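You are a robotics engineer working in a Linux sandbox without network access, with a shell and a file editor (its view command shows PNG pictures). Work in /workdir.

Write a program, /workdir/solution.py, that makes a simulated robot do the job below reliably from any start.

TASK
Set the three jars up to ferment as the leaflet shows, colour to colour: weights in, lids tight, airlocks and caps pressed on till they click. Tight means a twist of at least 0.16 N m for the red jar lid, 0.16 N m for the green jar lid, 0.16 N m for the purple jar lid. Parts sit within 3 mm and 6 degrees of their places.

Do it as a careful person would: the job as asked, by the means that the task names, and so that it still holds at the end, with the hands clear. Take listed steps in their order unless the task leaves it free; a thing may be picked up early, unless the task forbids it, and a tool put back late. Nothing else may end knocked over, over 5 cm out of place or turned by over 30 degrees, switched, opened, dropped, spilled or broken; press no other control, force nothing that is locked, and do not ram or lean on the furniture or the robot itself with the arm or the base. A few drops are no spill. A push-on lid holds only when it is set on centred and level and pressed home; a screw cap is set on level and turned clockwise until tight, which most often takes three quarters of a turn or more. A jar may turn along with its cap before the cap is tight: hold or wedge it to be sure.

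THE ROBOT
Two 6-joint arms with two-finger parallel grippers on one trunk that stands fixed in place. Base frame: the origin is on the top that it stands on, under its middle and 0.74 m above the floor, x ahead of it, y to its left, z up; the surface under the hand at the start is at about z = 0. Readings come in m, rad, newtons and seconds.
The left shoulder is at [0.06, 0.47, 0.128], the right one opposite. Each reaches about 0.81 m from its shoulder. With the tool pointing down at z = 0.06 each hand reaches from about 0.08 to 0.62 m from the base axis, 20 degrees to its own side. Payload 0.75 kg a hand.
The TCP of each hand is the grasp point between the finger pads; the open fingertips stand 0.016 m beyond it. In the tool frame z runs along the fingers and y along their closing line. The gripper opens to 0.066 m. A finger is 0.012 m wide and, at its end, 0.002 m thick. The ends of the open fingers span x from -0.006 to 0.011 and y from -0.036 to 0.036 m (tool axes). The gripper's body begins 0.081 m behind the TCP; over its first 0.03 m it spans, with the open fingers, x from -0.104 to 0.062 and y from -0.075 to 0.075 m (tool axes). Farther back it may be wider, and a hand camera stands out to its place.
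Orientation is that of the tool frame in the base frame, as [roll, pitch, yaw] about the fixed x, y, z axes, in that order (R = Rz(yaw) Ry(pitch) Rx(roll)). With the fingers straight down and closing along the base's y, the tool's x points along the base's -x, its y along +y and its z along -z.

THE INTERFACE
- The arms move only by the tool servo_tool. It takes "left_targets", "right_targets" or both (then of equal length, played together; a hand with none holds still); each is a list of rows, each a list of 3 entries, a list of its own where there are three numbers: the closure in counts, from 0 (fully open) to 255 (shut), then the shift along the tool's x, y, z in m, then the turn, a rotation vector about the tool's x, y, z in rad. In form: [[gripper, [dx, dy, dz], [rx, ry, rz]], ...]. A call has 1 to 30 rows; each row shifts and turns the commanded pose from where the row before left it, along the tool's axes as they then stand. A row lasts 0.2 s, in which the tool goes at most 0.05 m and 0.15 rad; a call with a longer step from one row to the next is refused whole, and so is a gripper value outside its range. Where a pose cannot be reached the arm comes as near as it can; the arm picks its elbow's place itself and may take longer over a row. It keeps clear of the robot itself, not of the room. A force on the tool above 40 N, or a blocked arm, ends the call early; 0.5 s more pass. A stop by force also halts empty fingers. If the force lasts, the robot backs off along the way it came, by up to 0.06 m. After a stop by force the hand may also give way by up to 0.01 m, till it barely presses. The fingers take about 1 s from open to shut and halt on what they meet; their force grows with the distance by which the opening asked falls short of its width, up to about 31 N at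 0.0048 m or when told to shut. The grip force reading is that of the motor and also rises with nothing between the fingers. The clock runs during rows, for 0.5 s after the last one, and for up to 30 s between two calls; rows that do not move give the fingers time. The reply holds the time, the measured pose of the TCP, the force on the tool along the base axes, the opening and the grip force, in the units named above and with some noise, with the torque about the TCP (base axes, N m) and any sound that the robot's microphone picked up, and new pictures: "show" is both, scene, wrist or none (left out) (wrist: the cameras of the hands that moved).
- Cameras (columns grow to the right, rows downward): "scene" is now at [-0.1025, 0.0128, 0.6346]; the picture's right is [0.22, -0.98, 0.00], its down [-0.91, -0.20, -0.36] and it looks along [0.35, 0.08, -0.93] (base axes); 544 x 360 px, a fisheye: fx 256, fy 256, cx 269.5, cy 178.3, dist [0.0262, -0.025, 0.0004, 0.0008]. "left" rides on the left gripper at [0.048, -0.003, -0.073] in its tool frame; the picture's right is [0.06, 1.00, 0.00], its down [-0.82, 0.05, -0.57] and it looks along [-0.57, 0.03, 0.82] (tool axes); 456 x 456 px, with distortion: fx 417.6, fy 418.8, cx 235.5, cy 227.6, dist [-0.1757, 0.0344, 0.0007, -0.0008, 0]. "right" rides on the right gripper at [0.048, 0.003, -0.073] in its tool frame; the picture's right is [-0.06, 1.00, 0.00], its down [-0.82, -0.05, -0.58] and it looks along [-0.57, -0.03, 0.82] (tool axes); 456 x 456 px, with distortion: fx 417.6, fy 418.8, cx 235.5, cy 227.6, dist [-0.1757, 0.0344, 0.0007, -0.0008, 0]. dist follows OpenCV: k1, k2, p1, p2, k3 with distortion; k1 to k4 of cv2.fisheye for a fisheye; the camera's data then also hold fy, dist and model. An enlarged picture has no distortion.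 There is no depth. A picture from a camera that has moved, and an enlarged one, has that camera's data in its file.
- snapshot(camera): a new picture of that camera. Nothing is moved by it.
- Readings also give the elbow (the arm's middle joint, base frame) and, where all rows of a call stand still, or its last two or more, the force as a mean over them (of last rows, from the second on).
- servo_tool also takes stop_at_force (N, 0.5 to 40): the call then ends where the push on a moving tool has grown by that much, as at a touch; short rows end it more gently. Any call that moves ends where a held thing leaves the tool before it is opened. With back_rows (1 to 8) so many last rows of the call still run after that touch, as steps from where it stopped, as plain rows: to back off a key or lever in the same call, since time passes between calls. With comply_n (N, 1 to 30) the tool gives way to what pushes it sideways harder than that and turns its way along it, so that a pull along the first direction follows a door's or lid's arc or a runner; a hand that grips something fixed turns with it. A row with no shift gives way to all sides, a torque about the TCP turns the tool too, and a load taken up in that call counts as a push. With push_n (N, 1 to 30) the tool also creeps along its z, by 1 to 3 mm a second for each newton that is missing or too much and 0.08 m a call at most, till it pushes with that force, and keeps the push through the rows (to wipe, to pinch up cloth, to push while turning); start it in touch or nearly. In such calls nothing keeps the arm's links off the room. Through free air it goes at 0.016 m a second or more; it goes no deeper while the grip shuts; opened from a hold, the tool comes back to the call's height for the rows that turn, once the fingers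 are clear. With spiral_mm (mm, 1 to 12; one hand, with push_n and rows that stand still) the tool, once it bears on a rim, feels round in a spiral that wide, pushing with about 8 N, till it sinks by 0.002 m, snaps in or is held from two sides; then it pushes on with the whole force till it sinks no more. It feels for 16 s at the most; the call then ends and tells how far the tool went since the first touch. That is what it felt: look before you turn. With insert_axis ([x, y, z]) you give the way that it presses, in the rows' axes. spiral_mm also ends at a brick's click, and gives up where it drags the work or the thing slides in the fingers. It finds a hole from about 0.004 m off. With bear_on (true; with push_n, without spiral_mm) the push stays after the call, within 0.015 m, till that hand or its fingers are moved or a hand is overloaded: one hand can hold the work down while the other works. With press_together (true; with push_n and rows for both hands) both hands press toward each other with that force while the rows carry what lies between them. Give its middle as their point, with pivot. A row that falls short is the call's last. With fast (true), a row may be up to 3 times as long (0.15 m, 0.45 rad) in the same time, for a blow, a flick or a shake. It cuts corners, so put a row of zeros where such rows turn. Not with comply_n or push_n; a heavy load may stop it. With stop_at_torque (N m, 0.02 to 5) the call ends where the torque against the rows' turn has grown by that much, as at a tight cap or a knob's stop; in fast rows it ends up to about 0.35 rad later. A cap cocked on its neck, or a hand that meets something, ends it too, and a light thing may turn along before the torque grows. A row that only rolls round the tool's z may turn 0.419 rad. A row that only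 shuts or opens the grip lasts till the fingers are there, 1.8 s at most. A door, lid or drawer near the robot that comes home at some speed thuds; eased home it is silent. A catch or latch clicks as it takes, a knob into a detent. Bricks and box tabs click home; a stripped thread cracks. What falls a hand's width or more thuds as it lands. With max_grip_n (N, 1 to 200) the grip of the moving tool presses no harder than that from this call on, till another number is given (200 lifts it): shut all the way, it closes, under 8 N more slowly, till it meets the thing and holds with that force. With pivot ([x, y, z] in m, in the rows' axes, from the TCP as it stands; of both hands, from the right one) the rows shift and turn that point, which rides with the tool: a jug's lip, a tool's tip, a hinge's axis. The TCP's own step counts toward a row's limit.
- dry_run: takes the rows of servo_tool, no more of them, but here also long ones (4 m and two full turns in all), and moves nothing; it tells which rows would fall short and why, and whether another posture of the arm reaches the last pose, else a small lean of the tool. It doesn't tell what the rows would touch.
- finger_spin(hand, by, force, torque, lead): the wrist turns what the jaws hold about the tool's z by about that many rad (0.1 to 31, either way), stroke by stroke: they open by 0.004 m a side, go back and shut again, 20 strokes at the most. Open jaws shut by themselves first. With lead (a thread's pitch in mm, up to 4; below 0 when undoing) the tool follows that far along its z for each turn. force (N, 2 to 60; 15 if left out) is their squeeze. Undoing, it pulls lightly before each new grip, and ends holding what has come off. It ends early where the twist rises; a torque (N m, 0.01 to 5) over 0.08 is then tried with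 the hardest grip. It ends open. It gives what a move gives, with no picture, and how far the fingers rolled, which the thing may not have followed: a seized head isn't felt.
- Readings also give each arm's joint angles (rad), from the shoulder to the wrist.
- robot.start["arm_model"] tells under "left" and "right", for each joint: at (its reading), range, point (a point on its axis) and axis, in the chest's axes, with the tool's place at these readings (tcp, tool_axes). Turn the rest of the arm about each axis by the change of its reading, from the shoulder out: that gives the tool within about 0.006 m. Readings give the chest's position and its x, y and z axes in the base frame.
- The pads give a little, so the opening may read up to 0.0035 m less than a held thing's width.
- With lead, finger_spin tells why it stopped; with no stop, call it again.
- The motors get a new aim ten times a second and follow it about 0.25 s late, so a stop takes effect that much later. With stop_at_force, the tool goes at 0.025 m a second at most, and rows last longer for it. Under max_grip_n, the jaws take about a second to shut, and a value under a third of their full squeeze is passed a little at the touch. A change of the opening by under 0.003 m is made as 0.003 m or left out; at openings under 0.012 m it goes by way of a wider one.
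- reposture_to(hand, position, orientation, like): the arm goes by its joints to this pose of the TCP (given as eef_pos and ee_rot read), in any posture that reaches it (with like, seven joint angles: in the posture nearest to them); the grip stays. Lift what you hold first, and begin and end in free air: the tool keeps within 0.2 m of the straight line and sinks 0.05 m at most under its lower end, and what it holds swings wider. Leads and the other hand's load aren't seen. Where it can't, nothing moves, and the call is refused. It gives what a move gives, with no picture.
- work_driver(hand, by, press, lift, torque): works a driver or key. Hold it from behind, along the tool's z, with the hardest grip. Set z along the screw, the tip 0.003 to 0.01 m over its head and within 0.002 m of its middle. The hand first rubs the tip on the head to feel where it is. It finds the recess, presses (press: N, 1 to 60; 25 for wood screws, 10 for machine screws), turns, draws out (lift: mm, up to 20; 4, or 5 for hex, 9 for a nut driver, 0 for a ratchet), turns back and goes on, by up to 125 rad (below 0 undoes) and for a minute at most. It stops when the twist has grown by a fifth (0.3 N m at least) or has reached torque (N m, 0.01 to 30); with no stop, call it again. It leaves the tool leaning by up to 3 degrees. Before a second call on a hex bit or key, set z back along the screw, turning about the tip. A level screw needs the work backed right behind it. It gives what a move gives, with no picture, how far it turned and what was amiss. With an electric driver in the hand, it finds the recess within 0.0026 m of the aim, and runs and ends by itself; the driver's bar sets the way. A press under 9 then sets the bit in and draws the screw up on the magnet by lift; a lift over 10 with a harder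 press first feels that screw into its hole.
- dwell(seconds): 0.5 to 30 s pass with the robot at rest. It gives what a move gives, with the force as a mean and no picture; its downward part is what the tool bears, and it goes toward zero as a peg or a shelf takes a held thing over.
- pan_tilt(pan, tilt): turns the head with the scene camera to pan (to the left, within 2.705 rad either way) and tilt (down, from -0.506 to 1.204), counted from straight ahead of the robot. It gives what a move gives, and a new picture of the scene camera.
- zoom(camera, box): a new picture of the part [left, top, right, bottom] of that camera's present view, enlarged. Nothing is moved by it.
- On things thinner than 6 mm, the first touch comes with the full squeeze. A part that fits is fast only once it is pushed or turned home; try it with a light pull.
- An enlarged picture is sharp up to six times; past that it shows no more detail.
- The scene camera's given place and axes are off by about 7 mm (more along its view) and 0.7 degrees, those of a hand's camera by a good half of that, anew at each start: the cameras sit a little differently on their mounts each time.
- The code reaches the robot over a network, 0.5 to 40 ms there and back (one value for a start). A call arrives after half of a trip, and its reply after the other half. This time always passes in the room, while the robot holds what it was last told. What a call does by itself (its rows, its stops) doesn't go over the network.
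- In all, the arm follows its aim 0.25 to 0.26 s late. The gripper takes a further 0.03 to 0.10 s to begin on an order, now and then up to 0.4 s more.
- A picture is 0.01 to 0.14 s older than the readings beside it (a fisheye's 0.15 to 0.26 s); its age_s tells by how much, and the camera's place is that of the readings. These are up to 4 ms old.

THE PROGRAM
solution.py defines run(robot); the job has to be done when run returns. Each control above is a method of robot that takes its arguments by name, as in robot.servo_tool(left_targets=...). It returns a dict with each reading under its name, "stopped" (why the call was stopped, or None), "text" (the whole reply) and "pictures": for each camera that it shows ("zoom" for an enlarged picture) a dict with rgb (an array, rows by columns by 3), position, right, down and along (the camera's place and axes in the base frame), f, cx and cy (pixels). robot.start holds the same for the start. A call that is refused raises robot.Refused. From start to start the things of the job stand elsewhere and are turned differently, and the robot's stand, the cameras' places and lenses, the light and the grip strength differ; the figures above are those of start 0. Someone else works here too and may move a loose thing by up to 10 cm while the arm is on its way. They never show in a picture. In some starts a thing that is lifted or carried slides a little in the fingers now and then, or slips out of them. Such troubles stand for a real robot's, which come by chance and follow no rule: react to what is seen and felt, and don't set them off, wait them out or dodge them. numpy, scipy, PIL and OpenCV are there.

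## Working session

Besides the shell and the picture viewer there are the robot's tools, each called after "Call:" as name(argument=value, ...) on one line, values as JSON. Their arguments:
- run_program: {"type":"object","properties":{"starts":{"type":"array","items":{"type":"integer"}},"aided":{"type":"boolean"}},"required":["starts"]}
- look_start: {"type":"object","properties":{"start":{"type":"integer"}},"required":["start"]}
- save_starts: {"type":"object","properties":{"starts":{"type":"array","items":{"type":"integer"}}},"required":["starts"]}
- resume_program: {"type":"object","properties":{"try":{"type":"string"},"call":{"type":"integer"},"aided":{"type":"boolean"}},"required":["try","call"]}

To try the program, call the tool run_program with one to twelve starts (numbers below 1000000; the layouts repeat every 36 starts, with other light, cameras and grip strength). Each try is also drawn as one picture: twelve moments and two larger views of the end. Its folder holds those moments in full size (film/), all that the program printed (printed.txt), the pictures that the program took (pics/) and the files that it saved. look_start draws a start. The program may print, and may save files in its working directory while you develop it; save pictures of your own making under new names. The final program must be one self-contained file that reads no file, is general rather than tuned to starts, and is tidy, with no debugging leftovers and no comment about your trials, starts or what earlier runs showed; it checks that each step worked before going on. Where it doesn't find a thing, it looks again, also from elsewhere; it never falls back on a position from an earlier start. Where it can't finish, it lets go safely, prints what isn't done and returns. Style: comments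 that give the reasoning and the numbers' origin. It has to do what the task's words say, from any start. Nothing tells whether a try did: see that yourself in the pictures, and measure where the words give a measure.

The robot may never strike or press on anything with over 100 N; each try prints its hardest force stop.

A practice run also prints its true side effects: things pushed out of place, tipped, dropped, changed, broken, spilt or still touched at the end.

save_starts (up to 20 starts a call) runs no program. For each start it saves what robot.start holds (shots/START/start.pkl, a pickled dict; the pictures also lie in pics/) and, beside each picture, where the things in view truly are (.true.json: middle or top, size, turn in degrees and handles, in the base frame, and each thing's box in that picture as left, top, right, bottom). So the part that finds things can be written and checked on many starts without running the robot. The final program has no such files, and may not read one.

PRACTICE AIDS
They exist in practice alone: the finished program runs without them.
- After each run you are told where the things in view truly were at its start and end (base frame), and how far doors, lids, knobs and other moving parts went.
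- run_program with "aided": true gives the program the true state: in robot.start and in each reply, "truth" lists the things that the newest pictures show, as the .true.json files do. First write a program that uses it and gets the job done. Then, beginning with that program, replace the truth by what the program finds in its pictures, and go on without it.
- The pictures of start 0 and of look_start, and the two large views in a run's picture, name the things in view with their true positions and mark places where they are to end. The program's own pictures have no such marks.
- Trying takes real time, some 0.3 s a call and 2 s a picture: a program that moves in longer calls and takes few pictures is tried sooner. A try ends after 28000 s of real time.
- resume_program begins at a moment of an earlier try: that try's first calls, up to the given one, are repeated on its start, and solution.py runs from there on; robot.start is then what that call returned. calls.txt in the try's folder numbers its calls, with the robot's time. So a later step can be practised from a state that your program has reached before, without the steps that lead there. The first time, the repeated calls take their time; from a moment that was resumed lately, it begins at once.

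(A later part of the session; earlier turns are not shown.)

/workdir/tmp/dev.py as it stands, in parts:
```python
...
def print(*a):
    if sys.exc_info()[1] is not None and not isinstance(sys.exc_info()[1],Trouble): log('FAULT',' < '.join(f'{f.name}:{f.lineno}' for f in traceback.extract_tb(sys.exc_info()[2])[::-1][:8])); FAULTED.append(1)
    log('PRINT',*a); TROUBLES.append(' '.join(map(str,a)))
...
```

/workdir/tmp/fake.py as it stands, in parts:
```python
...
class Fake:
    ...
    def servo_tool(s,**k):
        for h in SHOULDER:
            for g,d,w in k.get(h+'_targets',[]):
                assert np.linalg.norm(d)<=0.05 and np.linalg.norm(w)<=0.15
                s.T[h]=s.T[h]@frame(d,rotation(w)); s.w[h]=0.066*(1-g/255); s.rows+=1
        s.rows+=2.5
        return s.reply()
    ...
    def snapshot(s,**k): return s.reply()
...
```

View /workdir/tmp/g.png

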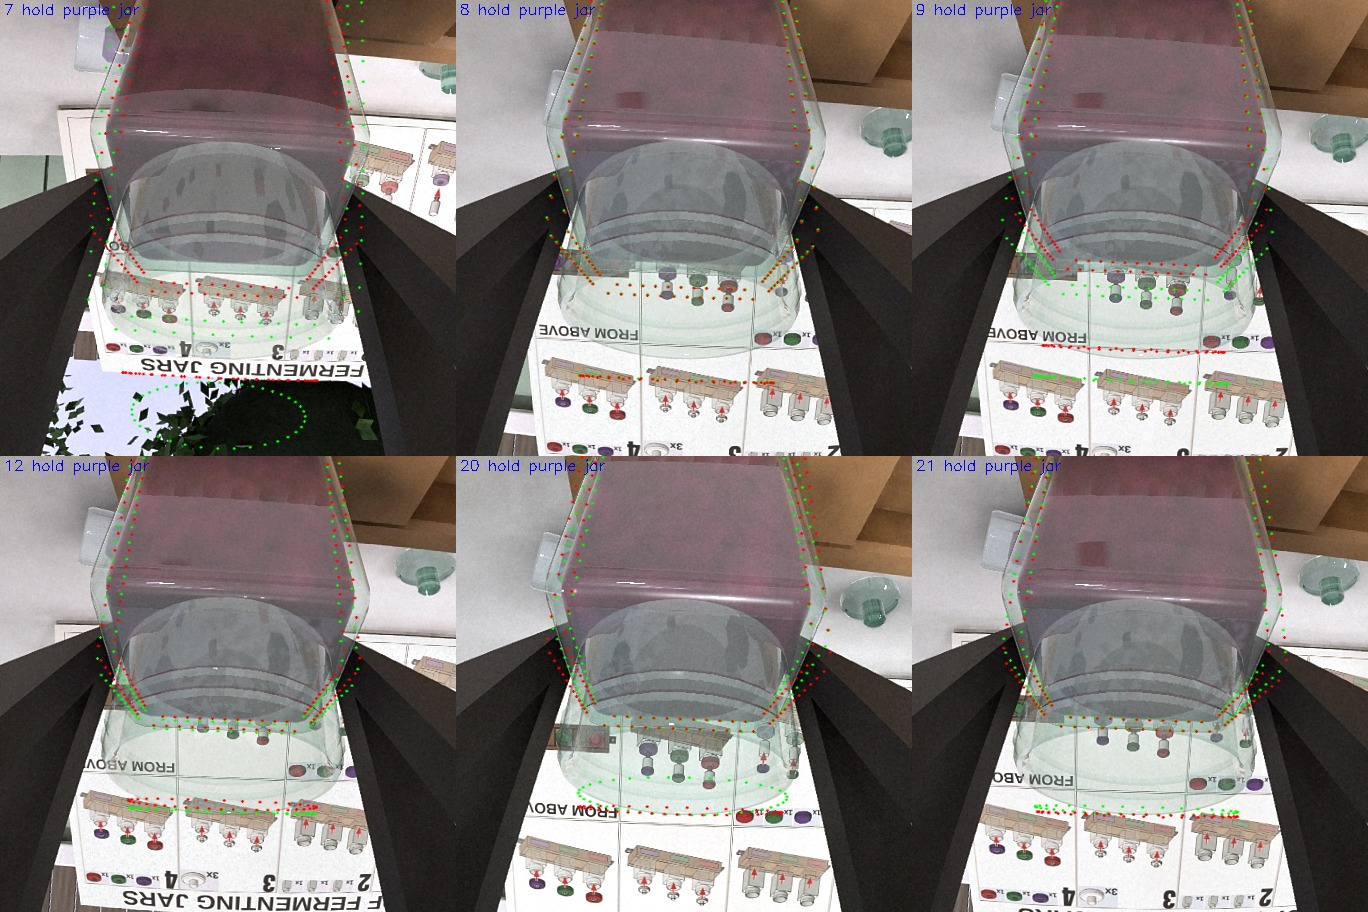

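```bash
cd /workdir; cp solution.py old/solution_037.py; cat > solution.py <<'E'
import numpy as np, cv2
def run(robot):
    s=robot.start
    print({k:s[k] for k in ('clock','right_width','right_finger_force','right_eef_pos','right_contact_force')})
    for cam in ('right','scene'):
        r=robot.snapshot(camera=cam)
        print(cam,r['right_width'],[(t['name'],np.round(np.array(t['centre'])*1000),t['tilt']) for t in r.get('truth') or [] if 'beets' in t['name'] or 'purple jar lid' in t['name']])
E
grep -n "changed\|LOST" runs/037_start35/log.txt | head -30 | cut -c1-170; cat runs/037_start35/printed.txt | head -20; cat src/g_route.py
```

```text
51:[104 229]     changed: red airlock [ 219.8 -102.6   16. ] tilt 90 from [422.2 -27.7  16. ]
68:[144 284]     changed: jar of beets [345.1 -51.3  65. ] tilt 0 from [361.2 545.7  55. ]
85:[178 328]     changed: jar of pickles [346.6  52.7  65. ] tilt 0 from [224.2 352.4  55. ]
102:[217 387]     changed: jar of peppers [346.1 158.7  65. ] tilt 0 from [512.8 473.9  55. ]
130:[273 470]     changed: glass weight [345.  -53.3 106. ] tilt 0 
148:[308 514]     changed: glass weight [345.6  52.7 106. ] tilt 0 
166:[346 567]     changed: glass weight [347.1 156.7 106. ] tilt 0 
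201:[426 722]     changed: red jar lid [347.1 157.7 118. ] tilt 0 from [ 324.1 -416.2   11. ]
236:[508 888]     changed: green jar lid [346.6  52.7 118. ] tilt 0 from [ 239.  -256.7   11. ]
274:[630 1098]     changed: jar of beets [346.2 -32.3  68. ] tilt 41 from [345.1 -51.3  65. ]
275:[630 1098]     changed: glass weight [346.3  -4.3  98. ] tilt 41 
276:[630 1098]     changed: purple jar lid [346.3   2.7 108. ] tilt 41 from [244.4  19.3  11. ]
281:[635 1117]   sight LOST purple lid at [433.9  -3.7  10. ] true-est [-87.5   6.4  98. ] tilt est 0 true 41 s70
288:[652 1150]   sight LOST purple lid at [434.3  -3.6  10. ] true-est [-88.    6.3  98. ] tilt est 0 true 41 s73
295:[669 1183]   sight LOST purple lid at [435.3  -3.2  10. ] true-est [-89.   6.  98.] tilt est 0 true 41 s76
302:[686 1217]   sight LOST purple lid at [433.9  -3.7  10. ] true-est [-87.6   6.4  98. ] tilt est 0 true 41 s79
309:[703 1249]   sight LOST purple lid at [434.5  -3.3  10. ] true-est [-88.1   6.   98. ] tilt est 0 true 41 s82
316:[719 1278]   sight LOST purple lid at [433.9  -3.7  10. ] true-est [-87.5   6.4  98. ] tilt est 0 true 41 s85
356:[792 1389]     changed: green airlock [347.6  52.7 160. ] tilt 0 from [487.2 -29.   16. ]
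382:[831 1450]     changed: red airlock [347.1 157.7 160. ] tilt 0 from [ 219.8 -102.6   16. ]
403:[868 1497]     changed: red airlock cap [347.1 157.7 198. ] tilt 0 from [154.1 155.7   7. ]
423:[909 1551]     changed: glass weight [346.6  54.7 106. ] tilt 0 
424:[909 1551]     changed: green airlock cap [346.6  53.7 198. ] tilt 0 from [ 31.8 -98.6   7. ]
calls 909 pics 299 cpu 162 MB 352 troubles 7 faults 0 | Not done: purple lid, purple airlock, purple cap | pJ[ 0 21  3] pW[  0  28 -12] pL[  0  34 -13] pA[ 134  160 -147] pC[-223   54 -194]


# ------------------------------------------------------------------ routes

TRAVEL_ROOM = 0.018
# An empty hand crosses the table at least this high, in case a jar has been moved into its way.
OVER_JARS = 0.145


def carried_points(arm):
    return None if arm.held is None else apply(arm.in_hand, arm.held.kind.skin)


def holds_jar(arm):
    return arm.held is not None and arm.held.kind is JAR


def raised(arm, q, height, inward):
    """The way from q straight up to a height, drawn toward the shoulder by at least
    inward, and by so much more that the elbow does not get near to straight."""
    start = arm.pose(q)
    toward = unit((SHOULDER[arm.side] - start[:3, 3]) * [1, 1, 0])
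    for pull in inward + np.array([0, 0.02, 0.05, 0.09]):
        path = arm.line(nudged(start, np.r_[toward * pull + EZ * max(height - start[2, 3], 0), 0, 0, 0]), start)
        if path is not None and path[-1, 2] > min(q[2] - 0.02, 1):
            return [q, *path]
    return None


def swing(arm, start, goal):
    """The way by the joints. A jar is open, so it only goes round with the waist and turns
    about the vertical, by the wrist's roll and whatever is left over."""
    shares = np.linspace(0, 1, int(np.abs(goal - start).max() / 0.04) + 2)
    if not holds_jar(arm):
        return list(start + np.outer(shares, goal - start))
    waist = shift(*SHOULDER[arm.side]) @ turn_z(shares * (goal[0] - start[0])) @ shift(*-SHOULDER[arm.side])
    first, roll = arm.pose(start), np.r_[0, 0, 0, 0, 0, start[5] - goal[5]]
    rest = difference(inverse(waist[-1]) @ arm.pose(goal), nudged(first, roll))
    path = arm.reach(waist @ np.array([nudged(nudged(first, roll * share), rest * share) for share in shares]), SLACK)
    return list(path) if np.abs(np.diff(path, axis=0)).max() < 0.3 else None


def level_ways(arm, goal, heights):
    """Up, across and down, the lowest first, so that whatever slips from the fingers falls a short way."""
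    for height, inward in sorted(itertools.product(heights, (0, 0.06, 0.14, 0.22)), key=lambda c: c[0] + 1.5 * c[1]):
        up, down = raised(arm, arm.q, height, inward), raised(arm, goal, height, inward)
        over = up and down and swing(arm, up[-1], down[-1])
        if over:
            yield up + over[1:-1] + down[::-1]


def arched_ways(arm, goal, heights, spare):
    """For where no level way is clear: each end rises in the manner that suits it best, and
    in between the shoulder lifts the hand in ever wider arches, with the other joints varied."""
    up, down = (max(filter(None, [[q], *(raised(arm, q, *manner) for manner in itertools.product(heights, (0, -0.06, 0.06)))]),
                    key=lambda way: min(spare(way), 0) + 0.03 * min(arm.pose(way[-1])[2, 3], 0.3)) for q in (arm.q, goal))
    shares, random = np.linspace(0, 1, 40)[1:-1], np.random.default_rng(0)
    for size in np.linspace(0, 1, 60):
        arch = size * random.normal((0, -0.5, 0, 0, 0, 0), (0.15, 0.3, 0.4, 0.3, 0.5, 0.3))
        over = up[-1] + np.outer(shares, down[-1] - up[-1]) + np.outer(np.sin(np.pi * shares), arch)
        yield up + list(np.clip(over, JOINT_LOW, JOINT_HIGH)) + down[::-1]


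def route(world, arm, goal, opening):
    """The first way to the goal that is clear, or else the one that lacks the least room."""
    carried = carried_points(arm)
    at_ends = world.clearance(arm, [arm.q, goal], opening, carried)
    ends = np.array([arm.pose()[:3, 3], arm.pose(goal)[:3, 3]])

    def spare(path):
        # Near its ends the way can have no more room than the ends have, the less so straight over them.
        gone = np.linalg.norm((arm.pose(np.array(path))[:, None, :3, 3] - ends) * (0.3, 0.3, 0.12), axis=2)
        needed = np.minimum((at_ends - 2 * MM + gone).min(1), TRAVEL_ROOM)
        return (world.clearance(arm, path, opening, carried) - needed).min()
    lowest = ends[:, 2].min()
    if carried is None and np.linalg.norm(ends[1] - ends[0]) > 0.08:
        lowest = max(lowest, OVER_JARS)
    heights = np.arange(lowest, max(lowest + 0.01, 0.36), 0.02)
    ways, best, best_room = level_ways(arm, goal, heights), None, -0.012
    if not holds_jar(arm):
        ways = itertools.chain(ways, arched_ways(arm, goal, heights, spare))
    for path in ways:
        room = spare(path)
        if room >= 0:
            return path[1:]
        if room > best_room:
            best, best_room = path[1:], room + 1 * MM
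    if best is None:
        raise Trouble(f'no clear way for the {arm.side} arm')
    return best


def travel(world, arm, goal, **options):
    arm.follow(route(world, arm, goal, max(arm.opening, FULL_OPENING * (1 - arm.grip / 255))), **options)


def parking(arm):
    """High up beside the table, out of the head's sight of it and of the other arm's way."""
    return np.array([0.45 * np.sign(SHOULDER[arm.side][1]), -0.78, 1.87, 0, 1.75, 0])


def park(world, arm):
    if np.abs(arm.q - parking(arm)).max() > 0.1:
        travel(world, arm, parking(arm), pace=0.035)


# The hand's camera in the tool's frame, near enough for aiming it.
CAMERA = frame((0.048, 0, -0.073)) @ turn_y(-34.8 * DEG)


def in_sight(world, eye, points, skip=()):
    """Whether the line from each point to the eye (or to its own eye) is free, but for its first 12 mm."""
    rays = points[:, None] + unit(eye - points)[:, None] * np.arange(0.012, 0.2, 0.008)[:, None]
    return world.distance(rays, skip, 0.01).min(1) > 0.002


def viewpoints(world, arm, targets, slant, skip=()):
    """Easy, clear postures in which the hand's camera has a free view of one of the
    targets, looking at most slant off the vertical. Returns them and their lines of sight."""
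    random, count = np.random.default_rng(0), 2000
    heading, tilt, roll, far = random.uniform((-np.pi, 0, -np.pi, 0.18), (np.pi, 1.05, np.pi, 0.29), (count, 4)).T
    cameras = turn_z(heading) @ turn_y(np.pi - tilt) @ turn_z(roll) @ CAMERA
    aims, sights = random.choice(targets, count), cameras[:, :3, 2].copy()
    cameras[:, :3, 3] = aims - far[:, None] * sights
    q = arm.reach(cameras @ inverse(CAMERA))
    good = np.flatnonzero((-sights[:, 2] > np.cos(slant)) & (q[:, 2] > 0.6) & (q[:, 4] > 0.5) & (np.abs(q[:, 3]) < 1.2))
    good = good[(world.clearance(arm, q[good], FULL_OPENING) > 0.03) & in_sight(world, cameras[good, :3, 3], aims[good], skip)]
    return q[good], sights[good]


def unlike(features, count):
    """The indices of so many rows that are as unlike each other as can be."""
    chosen = []
    while len(chosen) < min(count, len(features)):
        others = features[chosen] if chosen else features.mean(0)
        chosen.append(np.linalg.norm(features[:, None] - others, axis=2).min(1).argmax())
    return chosen


def look_from(world, arm, q, opening=FULL_OPENING):
    arm.grip = counts(opening)
    travel(world, arm, q)
    return arm.view()


# ------------------------------------------------------------- calibration
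# The hands truly lie degrees off their readings. The rack is screwed down and
# of known size, so each arm looks at it from several sides, and the errors of
# its joints are fitted to those pictures. The fingers' edges, seen in the same
# pictures, tell how the camera sits on the hand.

def match_fingers(view, mount, reach):
    """As match_rack, with a copy of the view that is set in the tool's frame."""
    view, edges = copy.copy(view), finger_edges(view.opening)
    view.pose, view.hidden = nudged(view.given_mount, mount), np.zeros_like(view.hidden)
    found, normals, steps = match_edges(view, edges, reach, 'dark')
    return view, edges[steps > 0.3, :3], found[steps > 0.3], normals[steps > 0.3]


def finger_misfits(mount, matches):
    for view, *_ in matches:
        view.pose = nudged(view.given_mount, mount)
    return misfits(matches)


def fit_mount(arm, views):
    """A first fit by the fingers alone. Returns their edges as found."""
    for reach in (25, 14, 8, 5, 3, 2):
        matches = [match_fingers(view, arm.mount, reach) for view in views]
        arm.mount = solve(partial(finger_misfits, matches=matches), arm.mount, MOUNT_SPREAD, max(reach / 3, 0.4))
    for view in views:
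        arm.locate(view)
    return matches


def aim_at_rack(view, rack):
    """Turns and shifts one view until the rack's outline lies on the picture."""
    start, edges = view.pose, outline(view, RACK, rack.pose)
    wood = cv2.GaussianBlur(view.channel('rack'), (0, 0), 2)
    turns = Rotation.from_rotvec(grid(*[np.arange(-7, 7.1, 1) * DEG] * 3))
    axes = turns.as_matrix() @ start[:3, :3]
    inner, outer = (view.lens((edges[:, :3] + side * 3 * MM * edges[:, 6:9] - view.eye) @ axes) for side in (-1, 1))
    score = ((sample(wood, inner) - sample(wood, outer)) * view.shows(outer)).sum(1)
    step = np.r_[0, 0, 0, turns.as_rotvec()[score.argmax()]]
    for reach in (12, 8, 5, 3):
        view.pose = nudged(start, step)
        match = match_rack(view, rack, reach)

        def residuals(x):
            view.pose = nudged(start, x)
            return misfits([match])
        step = solve(residuals, step, np.r_[np.full(3, 0.015), np.full(3, 0.08)], reach / 4)
    return match


def fit_arm(arm, views, rack):
    """The fingers are too near to tell a shift of the camera from a turn, so its mount is
    fitted again along with the joints. Returns how far the rack lies off in each view, in pixels."""
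    on_fingers = fit_mount(arm, views)
    matches, errors = [aim_at_rack(view, rack) for view in views], np.r_[arm.error, arm.mount]

    def residuals(x):
        arm.error, arm.mount = x[:-6], x[-6:]
        for view in views:
            view.pose = arm.pose(view.q) @ nudged(view.given_mount, arm.mount)
        return np.r_[misfits(matches), finger_misfits(arm.mount, on_fingers) / 2]
    for scale, reach in ((20, 0), (6, 0), (2, 6), (1, 3), (0.6, 2), (0.5, 0)):
        errors = solve(residuals, errors, np.r_[ARM_SPREAD, MOUNT_SPREAD], scale)
        residuals(errors)
        if reach:
            matches = [match_rack(view, rack, reach) for view in views]
    return np.array([np.median(np.abs(misfits([m]))) if len(m[1]) > 20 else np.inf for m in matches])


def calibrate(world, arm):
    """Takes twelve views, and more until ten of them agree to within a pixel."""
    targets = apply(world.rack.pose, grid([0], np.linspace(-0.1, 0.1, 11), [0.03]))
    joints, views = viewpoints(world, arm, targets, 53 * DEG, [world.rack])[0], []
    if len(joints) >= 24:
        chosen = joints[unlike(joints / joints.std(0), 24)]
        for batch in np.split(chosen, (12, 18)):
            for q, opening in zip(batch[np.argsort(batch[:, 5])], itertools.cycle((0.066, 0.04, 0.055, 0.025))):
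                views.append(look_from(world, arm, q, opening))
            views = [view for view, misfit in zip(views, fit_arm(arm, views, world.rack)) if misfit < 1]
            if len(views) >= 10:
                world.feet[arm.side].pose = shift(*SHOULDER[arm.side][:2] + arm.error[10:12])
                return
    raise Trouble(f'the {arm.side} arm could not be calibrated on the rack')
```

Call:
resume_program(try="037_start35", call=613, aided=true)

```text
start 35: the program crashed; ended at 1071 s after 1 calls; force stops 0; side effects: none; picture: runs/038_start35/film.png
truly, at the start (base frame, m): jar of peppers middle [0.514, 0.472, 0.055], turned 131.0 degrees; glass weight middle [0.508, 0.385, 0.012], turned -2.0 degrees; jar of pickles middle [0.226, 0.349, 0.055], turned -69.0 degrees; glass weight middle [0.367, 0.371, 0.012], turned 149.0 degrees; jar of beets middle [0.362, 0.543, 0.055], turned -34.0 degrees; glass weight middle [0.582, 0.267, 0.012], turned -19.0 degrees; red jar lid middle [0.33, -0.419, 0.011], turned 78.0 degrees; red airlock middle [0.426, -0.03, 0.016], turned -132.0 degrees; red airlock cap middle [0.157, 0.152, 0.007], turned 141.0 degrees; green jar lid middle [0.244, -0.26, 0.011], turned -97.0 degrees; green airlock middle [0.491, -0.031, 0.016], turned 110.0 degrees; green airlock cap middle [0.036, -0.103, 0.007], turned 56.0 degrees; purple jar lid middle [0.248, 0.016, 0.011], turned 73.0 degrees; purple airlock middle [0.483, 0.127, 0.016], turned -89.0 degrees; purple airlock cap middle [0.127, 0.019, 0.007], turned -14.0 degrees; airlock block middle [0.42, -0.275, 0.011], turned -90.0 degrees
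truly, at the end (base frame, m): jar of peppers middle [0.35, 0.155, 0.065], turned -2.0 degrees; jar of pickles middle [0.35, 0.05, 0.065], turned 178.0 degrees; glass weight middle [0.35, 0.05, 0.106], turned 41.0 degrees; jar of beets middle [0.348, -0.06, 0.092], turned 180.0 degrees; glass weight middle [0.346, -0.06, 0.133], turned -143.0 degrees; red jar lid middle [0.35, 0.155, 0.118], turned 27.0 degrees; red airlock middle [0.224, -0.106, 0.016], turned -129.0 degrees; red airlock cap middle [0.157, 0.152, 0.007], turned 141.0 degrees; green jar lid middle [0.35, 0.05, 0.118], turned 127.0 degrees; green airlock cap middle [0.036, -0.103, 0.007], turned 56.0 degrees; purple jar lid middle [0.347, -0.06, 0.145], turned -165.0 degrees; purple airlock middle [0.483, 0.127, 0.016], turned -89.0 degrees; purple airlock cap middle [0.127, 0.019, 0.007], turned -14.0 degrees; airlock block middle [0.42, -0.275, 0.011], turned -90.0 degrees; leaflet middle [0.638, 0.005, 0.133], turned -88.0 degrees
{'clock': 1070.6, 'right_width': 0.0658, 'right_finger_force': 0.0, 'right_eef_pos': [0.3469, -0.0522, 0.1547], 'right_contact_force': [1.8, 3.6, -11.8]}
Traceback (most recent call last):
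  File "solution.py", line 7, in run
    print(cam,r['right_width'],[(t['name'],np.round(np.array(t['centre'])*1000),t['tilt']) for t in r.get('truth') or [] if 'beets' in t['name'] or 'purple jar lid' in t['name']])
              ~^^^^^^^^^^^^^^^
KeyError: 'right_width'
```

```bash
cd /workdir; cat > solution.py <<'E'
import numpy as np, cv2
def run(robot):
    s=robot.start
    def show(tag,r):
        print(tag,{k:r[k] for k in ('right_width','right_finger_force','right_eef_pos','right_contact_force','right_wrist_torque')},[(t['name'][:8],np.round(np.array(t['centre'])*1000).tolist(),t['tilt']) for t in r.get('truth') or [] if 'beets' in t['name'] or 'purple jar lid' in t['name']])
        if 'right' in r['pictures']: cv2.imwrite(f'x_{tag}.png',r['pictures']['right']['rgb'][...,::-1])
    show('start',s)
    z=[0,0,0]
    show('a',robot.servo_tool(right_targets=[[255,z,z]],show='wrist'))
    show('b',robot.servo_tool(right_targets=[[0,z,z],[0,z,z]],show='wrist'))
    show('c',robot.servo_tool(right_targets=[[0,[0,0,-0.006],z]]*3+[[0,z,z]],show='wrist'))
    show('d',robot.servo_tool(right_targets=[[0,[0,0,0.006],z]]*3+[[0,z,z]],show='wrist'))
E
```

```text
(no output)
```

Call:
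resume_program(try="037_start35", call=611, aided=true)

```text
start 35: the program ran to its end; ended at 1073 s after 4 calls; force stops 0; side effects: none; picture: runs/039_start35/film.png
truly, at the start (base frame, m): jar of peppers middle [0.514, 0.472, 0.055], turned 131.0 degrees; glass weight middle [0.508, 0.385, 0.012], turned -2.0 degrees; jar of pickles middle [0.226, 0.349, 0.055], turned -69.0 degrees; glass weight middle [0.367, 0.371, 0.012], turned 149.0 degrees; jar of beets middle [0.362, 0.543, 0.055], turned -34.0 degrees; glass weight middle [0.582, 0.267, 0.012], turned -19.0 degrees; red jar lid middle [0.33, -0.419, 0.011], turned 78.0 degrees; red airlock middle [0.426, -0.03, 0.016], turned -132.0 degrees; red airlock cap middle [0.157, 0.152, 0.007], turned 141.0 degrees; green jar lid middle [0.244, -0.26, 0.011], turned -97.0 degrees; green airlock middle [0.491, -0.031, 0.016], turned 110.0 degrees; green airlock cap middle [0.036, -0.103, 0.007], turned 56.0 degrees; purple jar lid middle [0.248, 0.016, 0.011], turned 73.0 degrees; purple airlock middle [0.483, 0.127, 0.016], turned -89.0 degrees; purple airlock cap middle [0.127, 0.019, 0.007], turned -14.0 degrees; airlock block middle [0.42, -0.275, 0.011], turned -90.0 degrees
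truly, at the end (base frame, m): jar of peppers middle [0.35, 0.155, 0.065], turned -2.0 degrees; jar of pickles middle [0.35, 0.05, 0.065], turned 178.0 degrees; glass weight middle [0.35, 0.05, 0.106], turned 41.0 degrees; jar of beets middle [0.35, -0.055, 0.065], turned -179.0 degrees; glass weight middle [0.348, -0.055, 0.106], turned -153.0 degrees; red jar lid middle [0.35, 0.155, 0.118], turned 27.0 degrees; red airlock middle [0.224, -0.106, 0.016], turned -129.0 degrees; red airlock cap middle [0.157, 0.152, 0.007], turned 141.0 degrees; green jar lid middle [0.35, 0.05, 0.118], turned 127.0 degrees; green airlock cap middle [0.036, -0.103, 0.007], turned 56.0 degrees; purple jar lid middle [0.35, -0.055, 0.118], turned -164.0 degrees; purple airlock middle [0.483, 0.127, 0.016], turned -89.0 degrees; purple airlock cap middle [0.127, 0.019, 0.007], turned -14.0 degrees; airlock block middle [0.42, -0.275, 0.011], turned -90.0 degrees; leaflet middle [0.638, 0.005, 0.133], turned -88.0 degrees
start {'right_width': 0.0542, 'right_finger_force': 32.2, 'right_eef_pos': [0.3483, -0.0528, 0.1277], 'right_contact_force': [4.6, 7.6, -0.3], 'right_wrist_torque': [-0.08, 0.04, 0.0]} [('jar of b', [350.0, -55.0, 65.0], 0), ('purple j', [350.0, -55.0, 118.0], 0)]
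a {'right_width': 0.0542, 'right_finger_force': 32.4, 'right_eef_pos': [0.3483, -0.0528, 0.1277], 'right_contact_force': [4.8, 7.8, -0.3], 'right_wrist_torque': [-0.04, 0.04, 0.03]} [('jar of b', [350.0, -55.0, 65.0], 0), ('purple j', [350.0, -55.0, 118.0], 0)]
b {'right_width': 0.0658, 'right_finger_force': 0.1, 'right_eef_pos': [0.3481, -0.0528, 0.1276], 'right_contact_force': [4.3, 7.4, -1.2], 'right_wrist_torque': [0.01, -0.01, -0.02]} [('jar of b', [349.0, -57.0, 67.0], 3), ('purple j', [348.0, -60.0, 119.0], 3)]
c {'right_width': 0.0658, 'right_finger_force': 0.0, 'right_eef_pos': [0.3471, -0.0542, 0.1384], 'right_contact_force': [-4.9, -6.6, -11.7], 'right_wrist_torque': [0.5, -0.34, -0.06]} [('jar of b', [348.0, -58.0, 78.0], 4), ('purple j', [347.0, -62.0, 131.0], 4)]
d {'right_width': 0.0661, 'right_finger_force': 0.0, 'right_eef_pos': [0.347, -0.0542, 0.125], 'right_contact_force': [9.2, 13.5, 2.6], 'right_wrist_torque': [-0.22, 0.3, 0.01]} [('jar of b', [350.0, -55.0, 65.0], 0), ('purple j', [350.0, -55.0, 118.0], 0)]
```

```bash
cd /workdir; python - <<'E'
import cv2,numpy as np
ims=[cv2.resize(cv2.imread(f'runs/039_start35/x_{t}.png'),None,fx=1.5,fy=1.5) for t in 'abcd']
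cv2.imwrite('tmp/g.png',np.vstack([np.hstack(ims[:2]),np.hstack(ims[2:])]))
E
```

```text
(no output)
```

View /workdir/tmp/g.png

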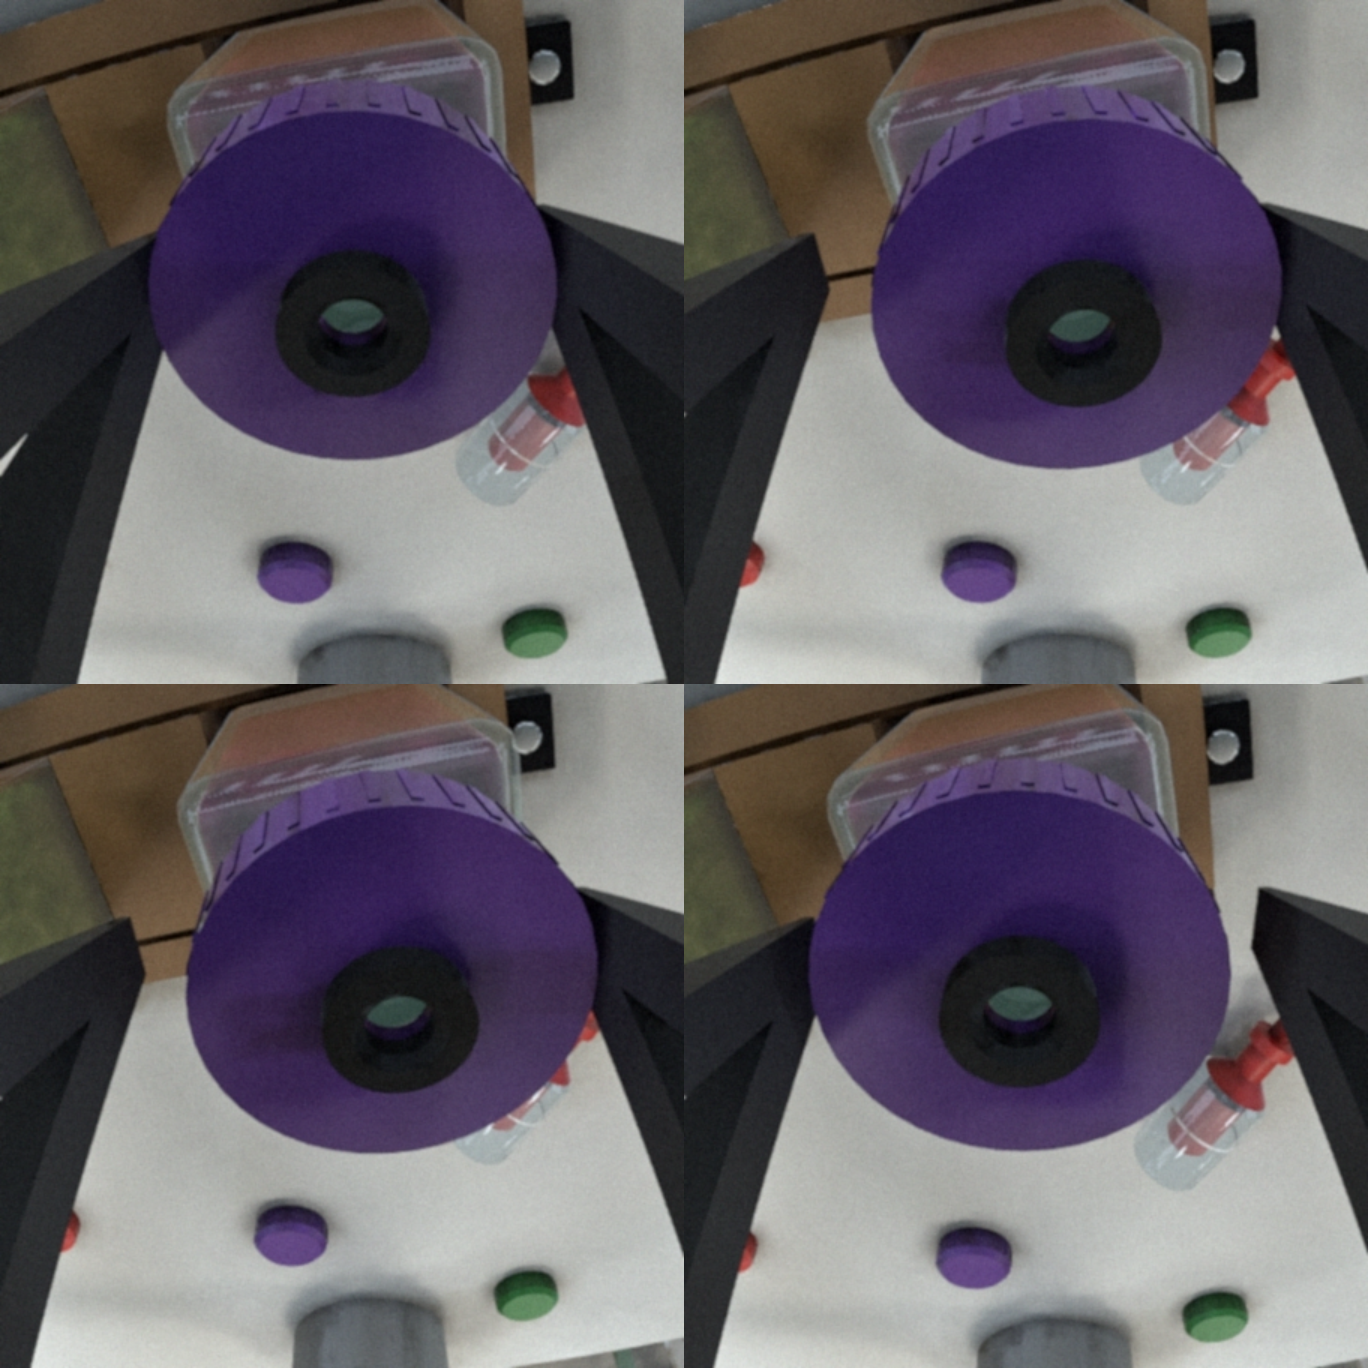

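```bash
cd /workdir; cp -r src old/src_ctx10; cat src/b_view.py src/c_shapes.py
```

```text
# ---------------------------------------------------------------- pictures

class View:
    """A picture, balanced so that the white table reads (1, 1, 1), with its camera."""

    def __init__(self, picture, balance=True):
        u, _, vt = np.linalg.svd(np.array([picture['right'], picture['down'], picture['along']], float).T)
        self.pose = frame(picture['position'], u @ vt)
        self.focal = np.array([picture['f'], picture.get('fy', picture['f'])], float)
        self.centre = np.array([picture['cx'], picture['cy']], float)
        self.model, self.dist = picture.get('model'), picture.get('dist')
        rgb = np.asarray(picture['rgb'], np.float32)
        self.rgb = balanced(rgb) if balance else rgb
        self.size = np.array(rgb.shape[1::-1])
        self.hidden = np.zeros(rgb.shape[:2], np.float32)
        self.channels = {}

    @property
    def eye(self):
        return self.pose[:3, 3]

    def lens(self, ray):
        """OpenCV's two lens models, from camera axes to pixels."""
        depth = np.maximum(ray[..., 2], 1e-4)
        x, y, k = ray[..., 0] / depth, ray[..., 1] / depth, self.dist
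        if self.model == 'fisheye':
            r = np.hypot(x, y) + 1e-12
            t = np.arctan(r)
            s = t * (1 + k[0] * t ** 2 + k[1] * t ** 4 + k[2] * t ** 6 + k[3] * t ** 8) / r
            x, y = x * s, y * s
        elif self.model:
            m = np.minimum(x * x + y * y, 1.5)
            s = 1 + m * (k[0] + m * (k[1] + m * k[4]))
            x, y = (x * s + 2 * k[2] * x * y + k[3] * (m + 2 * x * x),
                    y * s + k[2] * (m + 2 * y * y) + 2 * k[3] * x * y)
        return np.stack([x, y], -1) * self.focal + self.centre

    def project(self, points):
        return self.lens((np.asarray(points) - self.eye) @ self.pose[:3, :3])

    def shows(self, pixels):
        inside = ((pixels > 3) & (pixels < self.size - 4)).all(-1)
        return inside & (sample(self.hidden, pixels) < 0.01)

    def channel(self, name):
        if name not in self.channels:
            self.channels[name] = colourness(self.rgb, name).astype(np.float32)
        return self.channels[name]


def balanced(raw):
    """Takes the colour cast from the brighter, nearly grey pixels. Where the table
    is overexposed, the fingers serve instead, which are a little redder than it,
    and a clipped channel is taken to be as bright as the brightest."""
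    pixels = raw[::4, ::4].reshape(-1, 3) + 1
    top = pixels.max(1)
    grey = np.ptp(pixels, axis=1) < 0.25 * top
    table = grey & (top >= np.percentile(top, 45))
    if not table.any():
        return raw / np.float32(200)
    usable, tint = table & (top < 250), np.float32(1)
    if usable.mean() < 0.08 and (grey & (top < 120)).mean() > 0.05:
        usable, tint = grey & (top < 120), np.float32([1.035, 1, 0.985])
    cast = np.median(pixels[usable] / pixels[usable, 1:2], 0) / tint if usable.any() else np.float32(1)
    rgb = raw / cast
    rgb = np.where(raw >= 252, rgb.max(2, keepdims=True), rgb)
    return rgb / (np.median(rgb[::4, ::4].reshape(-1, 3)[table]) + 1)


def colourness(rgb, name):
    """How much each pixel has of a colour, whatever the brightness: 0 for grey."""
    r, g, b = rgb[..., 0], rgb[..., 1], rgb[..., 2]
    top = np.maximum(np.maximum(r, g), b)
    if name == 'dark':
        return -np.log(top + 0.25)
    if name == 'rack':
        return np.clip(np.max([colourness(rgb, n) for n in ('wood', 'red', 'green', 'purple')], 0), 0, 0.3)
    if name == 'glass':
        return (g - r - 3 * np.maximum(g - b - 0.05, 0) - np.maximum(b - g - 0.01, 0)) / (top + 0.08)
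    if name == 'pickles':
        return (g - b - 2 * np.maximum(r - g, 0)) / (top + 0.08)
    if name == 'beets':
        return ((r + b) / 2 - g - np.maximum(np.abs(r - b) - 0.12 * top, 0)) / (top + 0.08)
    if name == 'wood':
        return 2 * np.minimum(r - g, g - b) / (top + 0.08)
    if name == 'red':
        return (np.minimum(r - g, r - b) - np.maximum(g - b, 0)) / (top + 0.08)
    if name == 'green':
        return np.minimum(g - r, g - b) / (top + 0.08)
    return np.minimum(b - g, 2 * (r - g)) / (top + 0.08)


def sample(image, pixels):
    """Bilinear samples; remap takes at most 32767 rows, hence the padded block."""
    flat = pixels.reshape(-1, 2)
    block = np.zeros((len(flat) // 256 + 1, 256, 2), np.float32)
    block.reshape(-1, 2)[:len(flat)] = flat
    values = cv2.remap(image, block, None, cv2.INTER_LINEAR, borderMode=cv2.BORDER_REPLICATE)
    return values.reshape((-1,) + image.shape[2:])[:len(flat)].reshape(pixels.shape[:-1] + image.shape[2:])


def table_map(tiles):
    """Joins enlarged pictures of one camera into the picture that the camera
    would take if it looked straight down: a map of the table, 0.8 mm a pixel."""
    eye, step = np.array(tiles[0]['position']), 0.8 * MM
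    x, y = np.arange(0.84, -0.06, -step), np.arange(0.76, -0.76, -step)
    total, weight = np.zeros((len(x), len(y), 3), np.float32), np.full((len(x), len(y)), 1e-6, np.float32)
    for tile in (View(t, balance=False) for t in tiles):
        K = np.array([[tile.focal[0], 0, tile.centre[0]], [0, tile.focal[1], tile.centre[1]], [0, 0, 1]])
        H = K @ tile.pose[:3, :3].T @ np.array([[0, -step, x[0] - eye[0]], [-step, 0, y[0] - eye[1]], [0, 0, -eye[2]]])
        rim = np.minimum(*[np.minimum(k, n - 1 - k) for k, n in zip(np.indices(tile.size[::-1]), tile.size[::-1])])
        part, share = [cv2.warpPerspective(a, H, (len(y), len(x)), flags=cv2.INTER_LINEAR | cv2.WARP_INVERSE_MAP)
                       for a in (tile.rgb, rim.astype(np.float32) ** 2)]
        total += part * share[..., None]
        weight += share
    view = View(dict(rgb=total / weight[..., None], position=eye, right=-EY, down=-EX, along=-EZ, f=eye[2] / step,
                     cx=(y[0] - eye[1]) / step, cy=(x[0] - eye[0]) / step))
    view.hidden = (weight < 4).astype(np.float32)
    return view


# ------------------------------------------------------------------ shapes
# Each shape tells which edges a camera sees of it: rows of point, tangent,
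# outward normal and whether the edge is part of the outline.

CIRCLE = np.array([turn_z(angle * DEG)[:3, 0] for angle in range(0, 360, 9)])


def edge_rows(points, tangents, normals, outline):
    rows = np.empty((len(points), 10))
    rows[:, :3], rows[:, 3:6], rows[:, 6:9], rows[:, 9] = points, tangents, normals, outline
    return rows


def faint(edges):
    """Edges that show, but not as the outline of a colour."""
    return edges * (np.arange(10) < 9)


def ring(radius, height):
    return edge_rows((CIRCLE * radius + np.outer(height, EZ)) * MM, np.cross(EZ, CIRCLE), CIRCLE, False)


class Box:
    def __init__(self, low, high, rounding=0):
        self.low, self.high, self.rounding = np.array(low) * MM, np.array(high) * MM, rounding * MM

    def distance(self, points):
        d = np.maximum(self.low - points, points - self.high)
        return np.linalg.norm(np.maximum(d, 0), axis=-1) + np.minimum(d.max(-1), 0)

    def skin(self, step=12 * MM):
        points = grid(*[np.linspace(a, b, int((b - a) / step) + 2) for a, b in zip(self.low, self.high)])
        return points[self.distance(points) > -1e-6]

    def edges(self, eye):
        rows, faces = [], (eye < self.low, eye > self.high)
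        ends = self.low + self.rounding, self.high - self.rounding
        for a, i, j in itertools.product(range(3), (0, 1), (0, 1)):
            b, c = (a + 1) % 3, (a + 2) % 3
            rim = faces[i][b] != faces[j][c]
            if rim or (faces[i][b] and not self.rounding):
                points = np.tile(ends[i] * AXES[b] + ends[j] * AXES[c], (int(4 + 150 * (self.high - self.low)[a]), 1))
                points[:, a] = np.linspace(self.low[a] + 6 * MM, self.high[a] - 6 * MM, len(points))
                normal = unit((2 * i - 1) * AXES[b] + (2 * j - 1) * AXES[c])
                # A rounded edge shows where the line of sight grazes it.
                graze = unit(np.cross(AXES[a], eye - points[0]))
                rows.append(edge_rows(points + self.rounding * np.sign(graze @ normal) * graze, AXES[a], normal, rim))
        return np.vstack(rows)


class Lathe:
    """A round shape about z, from its (radius, height) profile in mm, bottom to top."""

    def __init__(self, *profile):
        self.profile = np.array([(0, profile[0][1]), *profile, (0, profile[-1][1])]) * MM
        self.steps = np.diff(self.profile, axis=0)
        self.normals = unit(self.steps[:, ::-1] * [1, -1])

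    def radius(self, z):
        return np.interp(z, self.profile[1:-1, 1], self.profile[1:-1, 0], left=0, right=0)

    def distance(self, points):
        flat = np.stack([np.hypot(points[..., 0], points[..., 1]), points[..., 2]], -1)
        offset = flat[..., None, :] - self.profile[:-1]
        share = np.clip((offset * self.steps).sum(-1) / (self.steps ** 2).sum(-1), 0, 1)
        d = np.linalg.norm(offset - share[..., None] * self.steps, axis=-1).min(-1)
        return np.where(flat[..., 0] < self.radius(flat[..., 1]), -d, d)

    def skin(self):
        return np.vstack([CIRCLE[::5] * r + EZ * z for r, z in self.profile[1:-1]])

    def edges(self, eye):
        rows, profile, normals, out = [], self.profile, self.normals, CIRCLE
        faces = normals[:, :1] * (out @ eye - profile[:-1, :1]) + normals[:, 1:] * (eye[2] - profile[:-1, 1:]) > 0
        for i in range(1, len(profile) - 1):
            (r, z), normal = profile[i], unit(normals[i - 1] + normals[i])
            convex = normals[i - 1] @ self.steps[i] < 0
            seen = faces[i - 1] | faces[i] if convex else faces[i - 1] & faces[i]
            seen &= np.arange(40) % (1 if r > 10 * MM else 2) == 0
            rows.append(edge_rows(out * r + EZ * z, np.cross(EZ, out), out * normal[0] + EZ * normal[1],
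                                  faces[i - 1] != faces[i])[seen])
        for start, step, normal in zip(profile, self.steps, normals):
            if abs(normal[0]) < 0.1:
                continue
            # Where the line of sight grazes this band of the surface.
            cosine = (start[0] - normal[1] * (eye[2] - start[1]) / normal[0]) / (np.hypot(*eye[:2]) + 1e-9)
            count = int(np.linalg.norm(step) / (2.5 * MM))
            if abs(cosine) < 1 and count:
                band = start + step * (np.arange(count)[:, None] + 0.5) / count
                for a in np.arctan2(eye[1], eye[0]) + np.arccos(cosine) * np.array([1, -1]):
                    plane = np.array([[np.cos(a), np.sin(a), 0], EZ])
                    rows.append(edge_rows(band @ plane, unit(step) @ plane, normal @ plane, True))
        rows = np.vstack(rows)
        # An edge with more of the shape behind it is no part of the outline.
        rows[:, 9] *= ~self.hides(rows[:, :3] + 1.2 * MM * rows[:, 6:9], 2 * rows[:, :3] - eye)
        return rows[~self.hides(rows[:, :3] + 0.4 * MM * rows[:, 6:9], eye)]

    def hides(self, points, eye):
        sight = points[:, None] + unit(eye - points)[:, None] * np.arange(1, 70, 1.5)[:, None] * MM
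        return (np.hypot(sight[..., 0], sight[..., 1]) < self.radius(sight[..., 2])).any(1)


def placed(edges, pose):
    return np.c_[apply(pose, edges[:, :3]), edges[:, 3:6] @ pose[:3, :3].T, edges[:, 6:9] @ pose[:3, :3].T, edges[:, 9]]


def across(view, edges):
    """The edges' pixels and the outward direction across them in the picture."""
    pixels = view.project(edges[:, :3])
    normals = unit(view.project(edges[:, :3] + 1e-4 * edges[:, 3:6]) - pixels)[:, ::-1] * [1, -1]
    outward = view.project(edges[:, :3] + 1e-4 * edges[:, 6:9]) - pixels
    return pixels, normals * np.where((outward * normals).sum(1) < 0, -1, 1)[:, None]


def match_edges(view, edges, reach, channel=None):
    """Seeks each edge within reach pixels across it: as a drop of the named
    channel on the way out, or else as any step of colour. Returns the pixels
    found, the directions of the search and the steps' heights (0: none)."""
    pixels, normals = across(view, edges)
    offsets = np.arange(-reach - 1.5, reach + 1.51, 0.5)
    lines = pixels[:, None] + normals[:, None] * offsets[:, None]
    strips = lines[:, :, None] + (normals[:, ::-1] * [1, -1])[:, None, None] * np.array([[-1], [0], [1]])
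    profile = sample(view.channel(channel) if channel else view.rgb, strips).mean(2)
    steps = profile[:, :-4] - profile[:, 4:]
    if not channel:
        steps = np.linalg.norm(steps, axis=-1)
    peak = steps[:, 1:-1].argmax(1) + 1
    before, height, after = (steps[np.arange(len(peak)), peak + k] for k in (-1, 0, 1))
    clear = (height >= before) & (height >= after)
    offset = offsets[peak + 2] + clear * 0.25 * (before - after) / np.minimum(before - 2 * height + after, -1e-9)
    found = pixels + normals * offset[:, None]
    return found, normals, height * (clear & view.shows(found) & view.shows(pixels))
```

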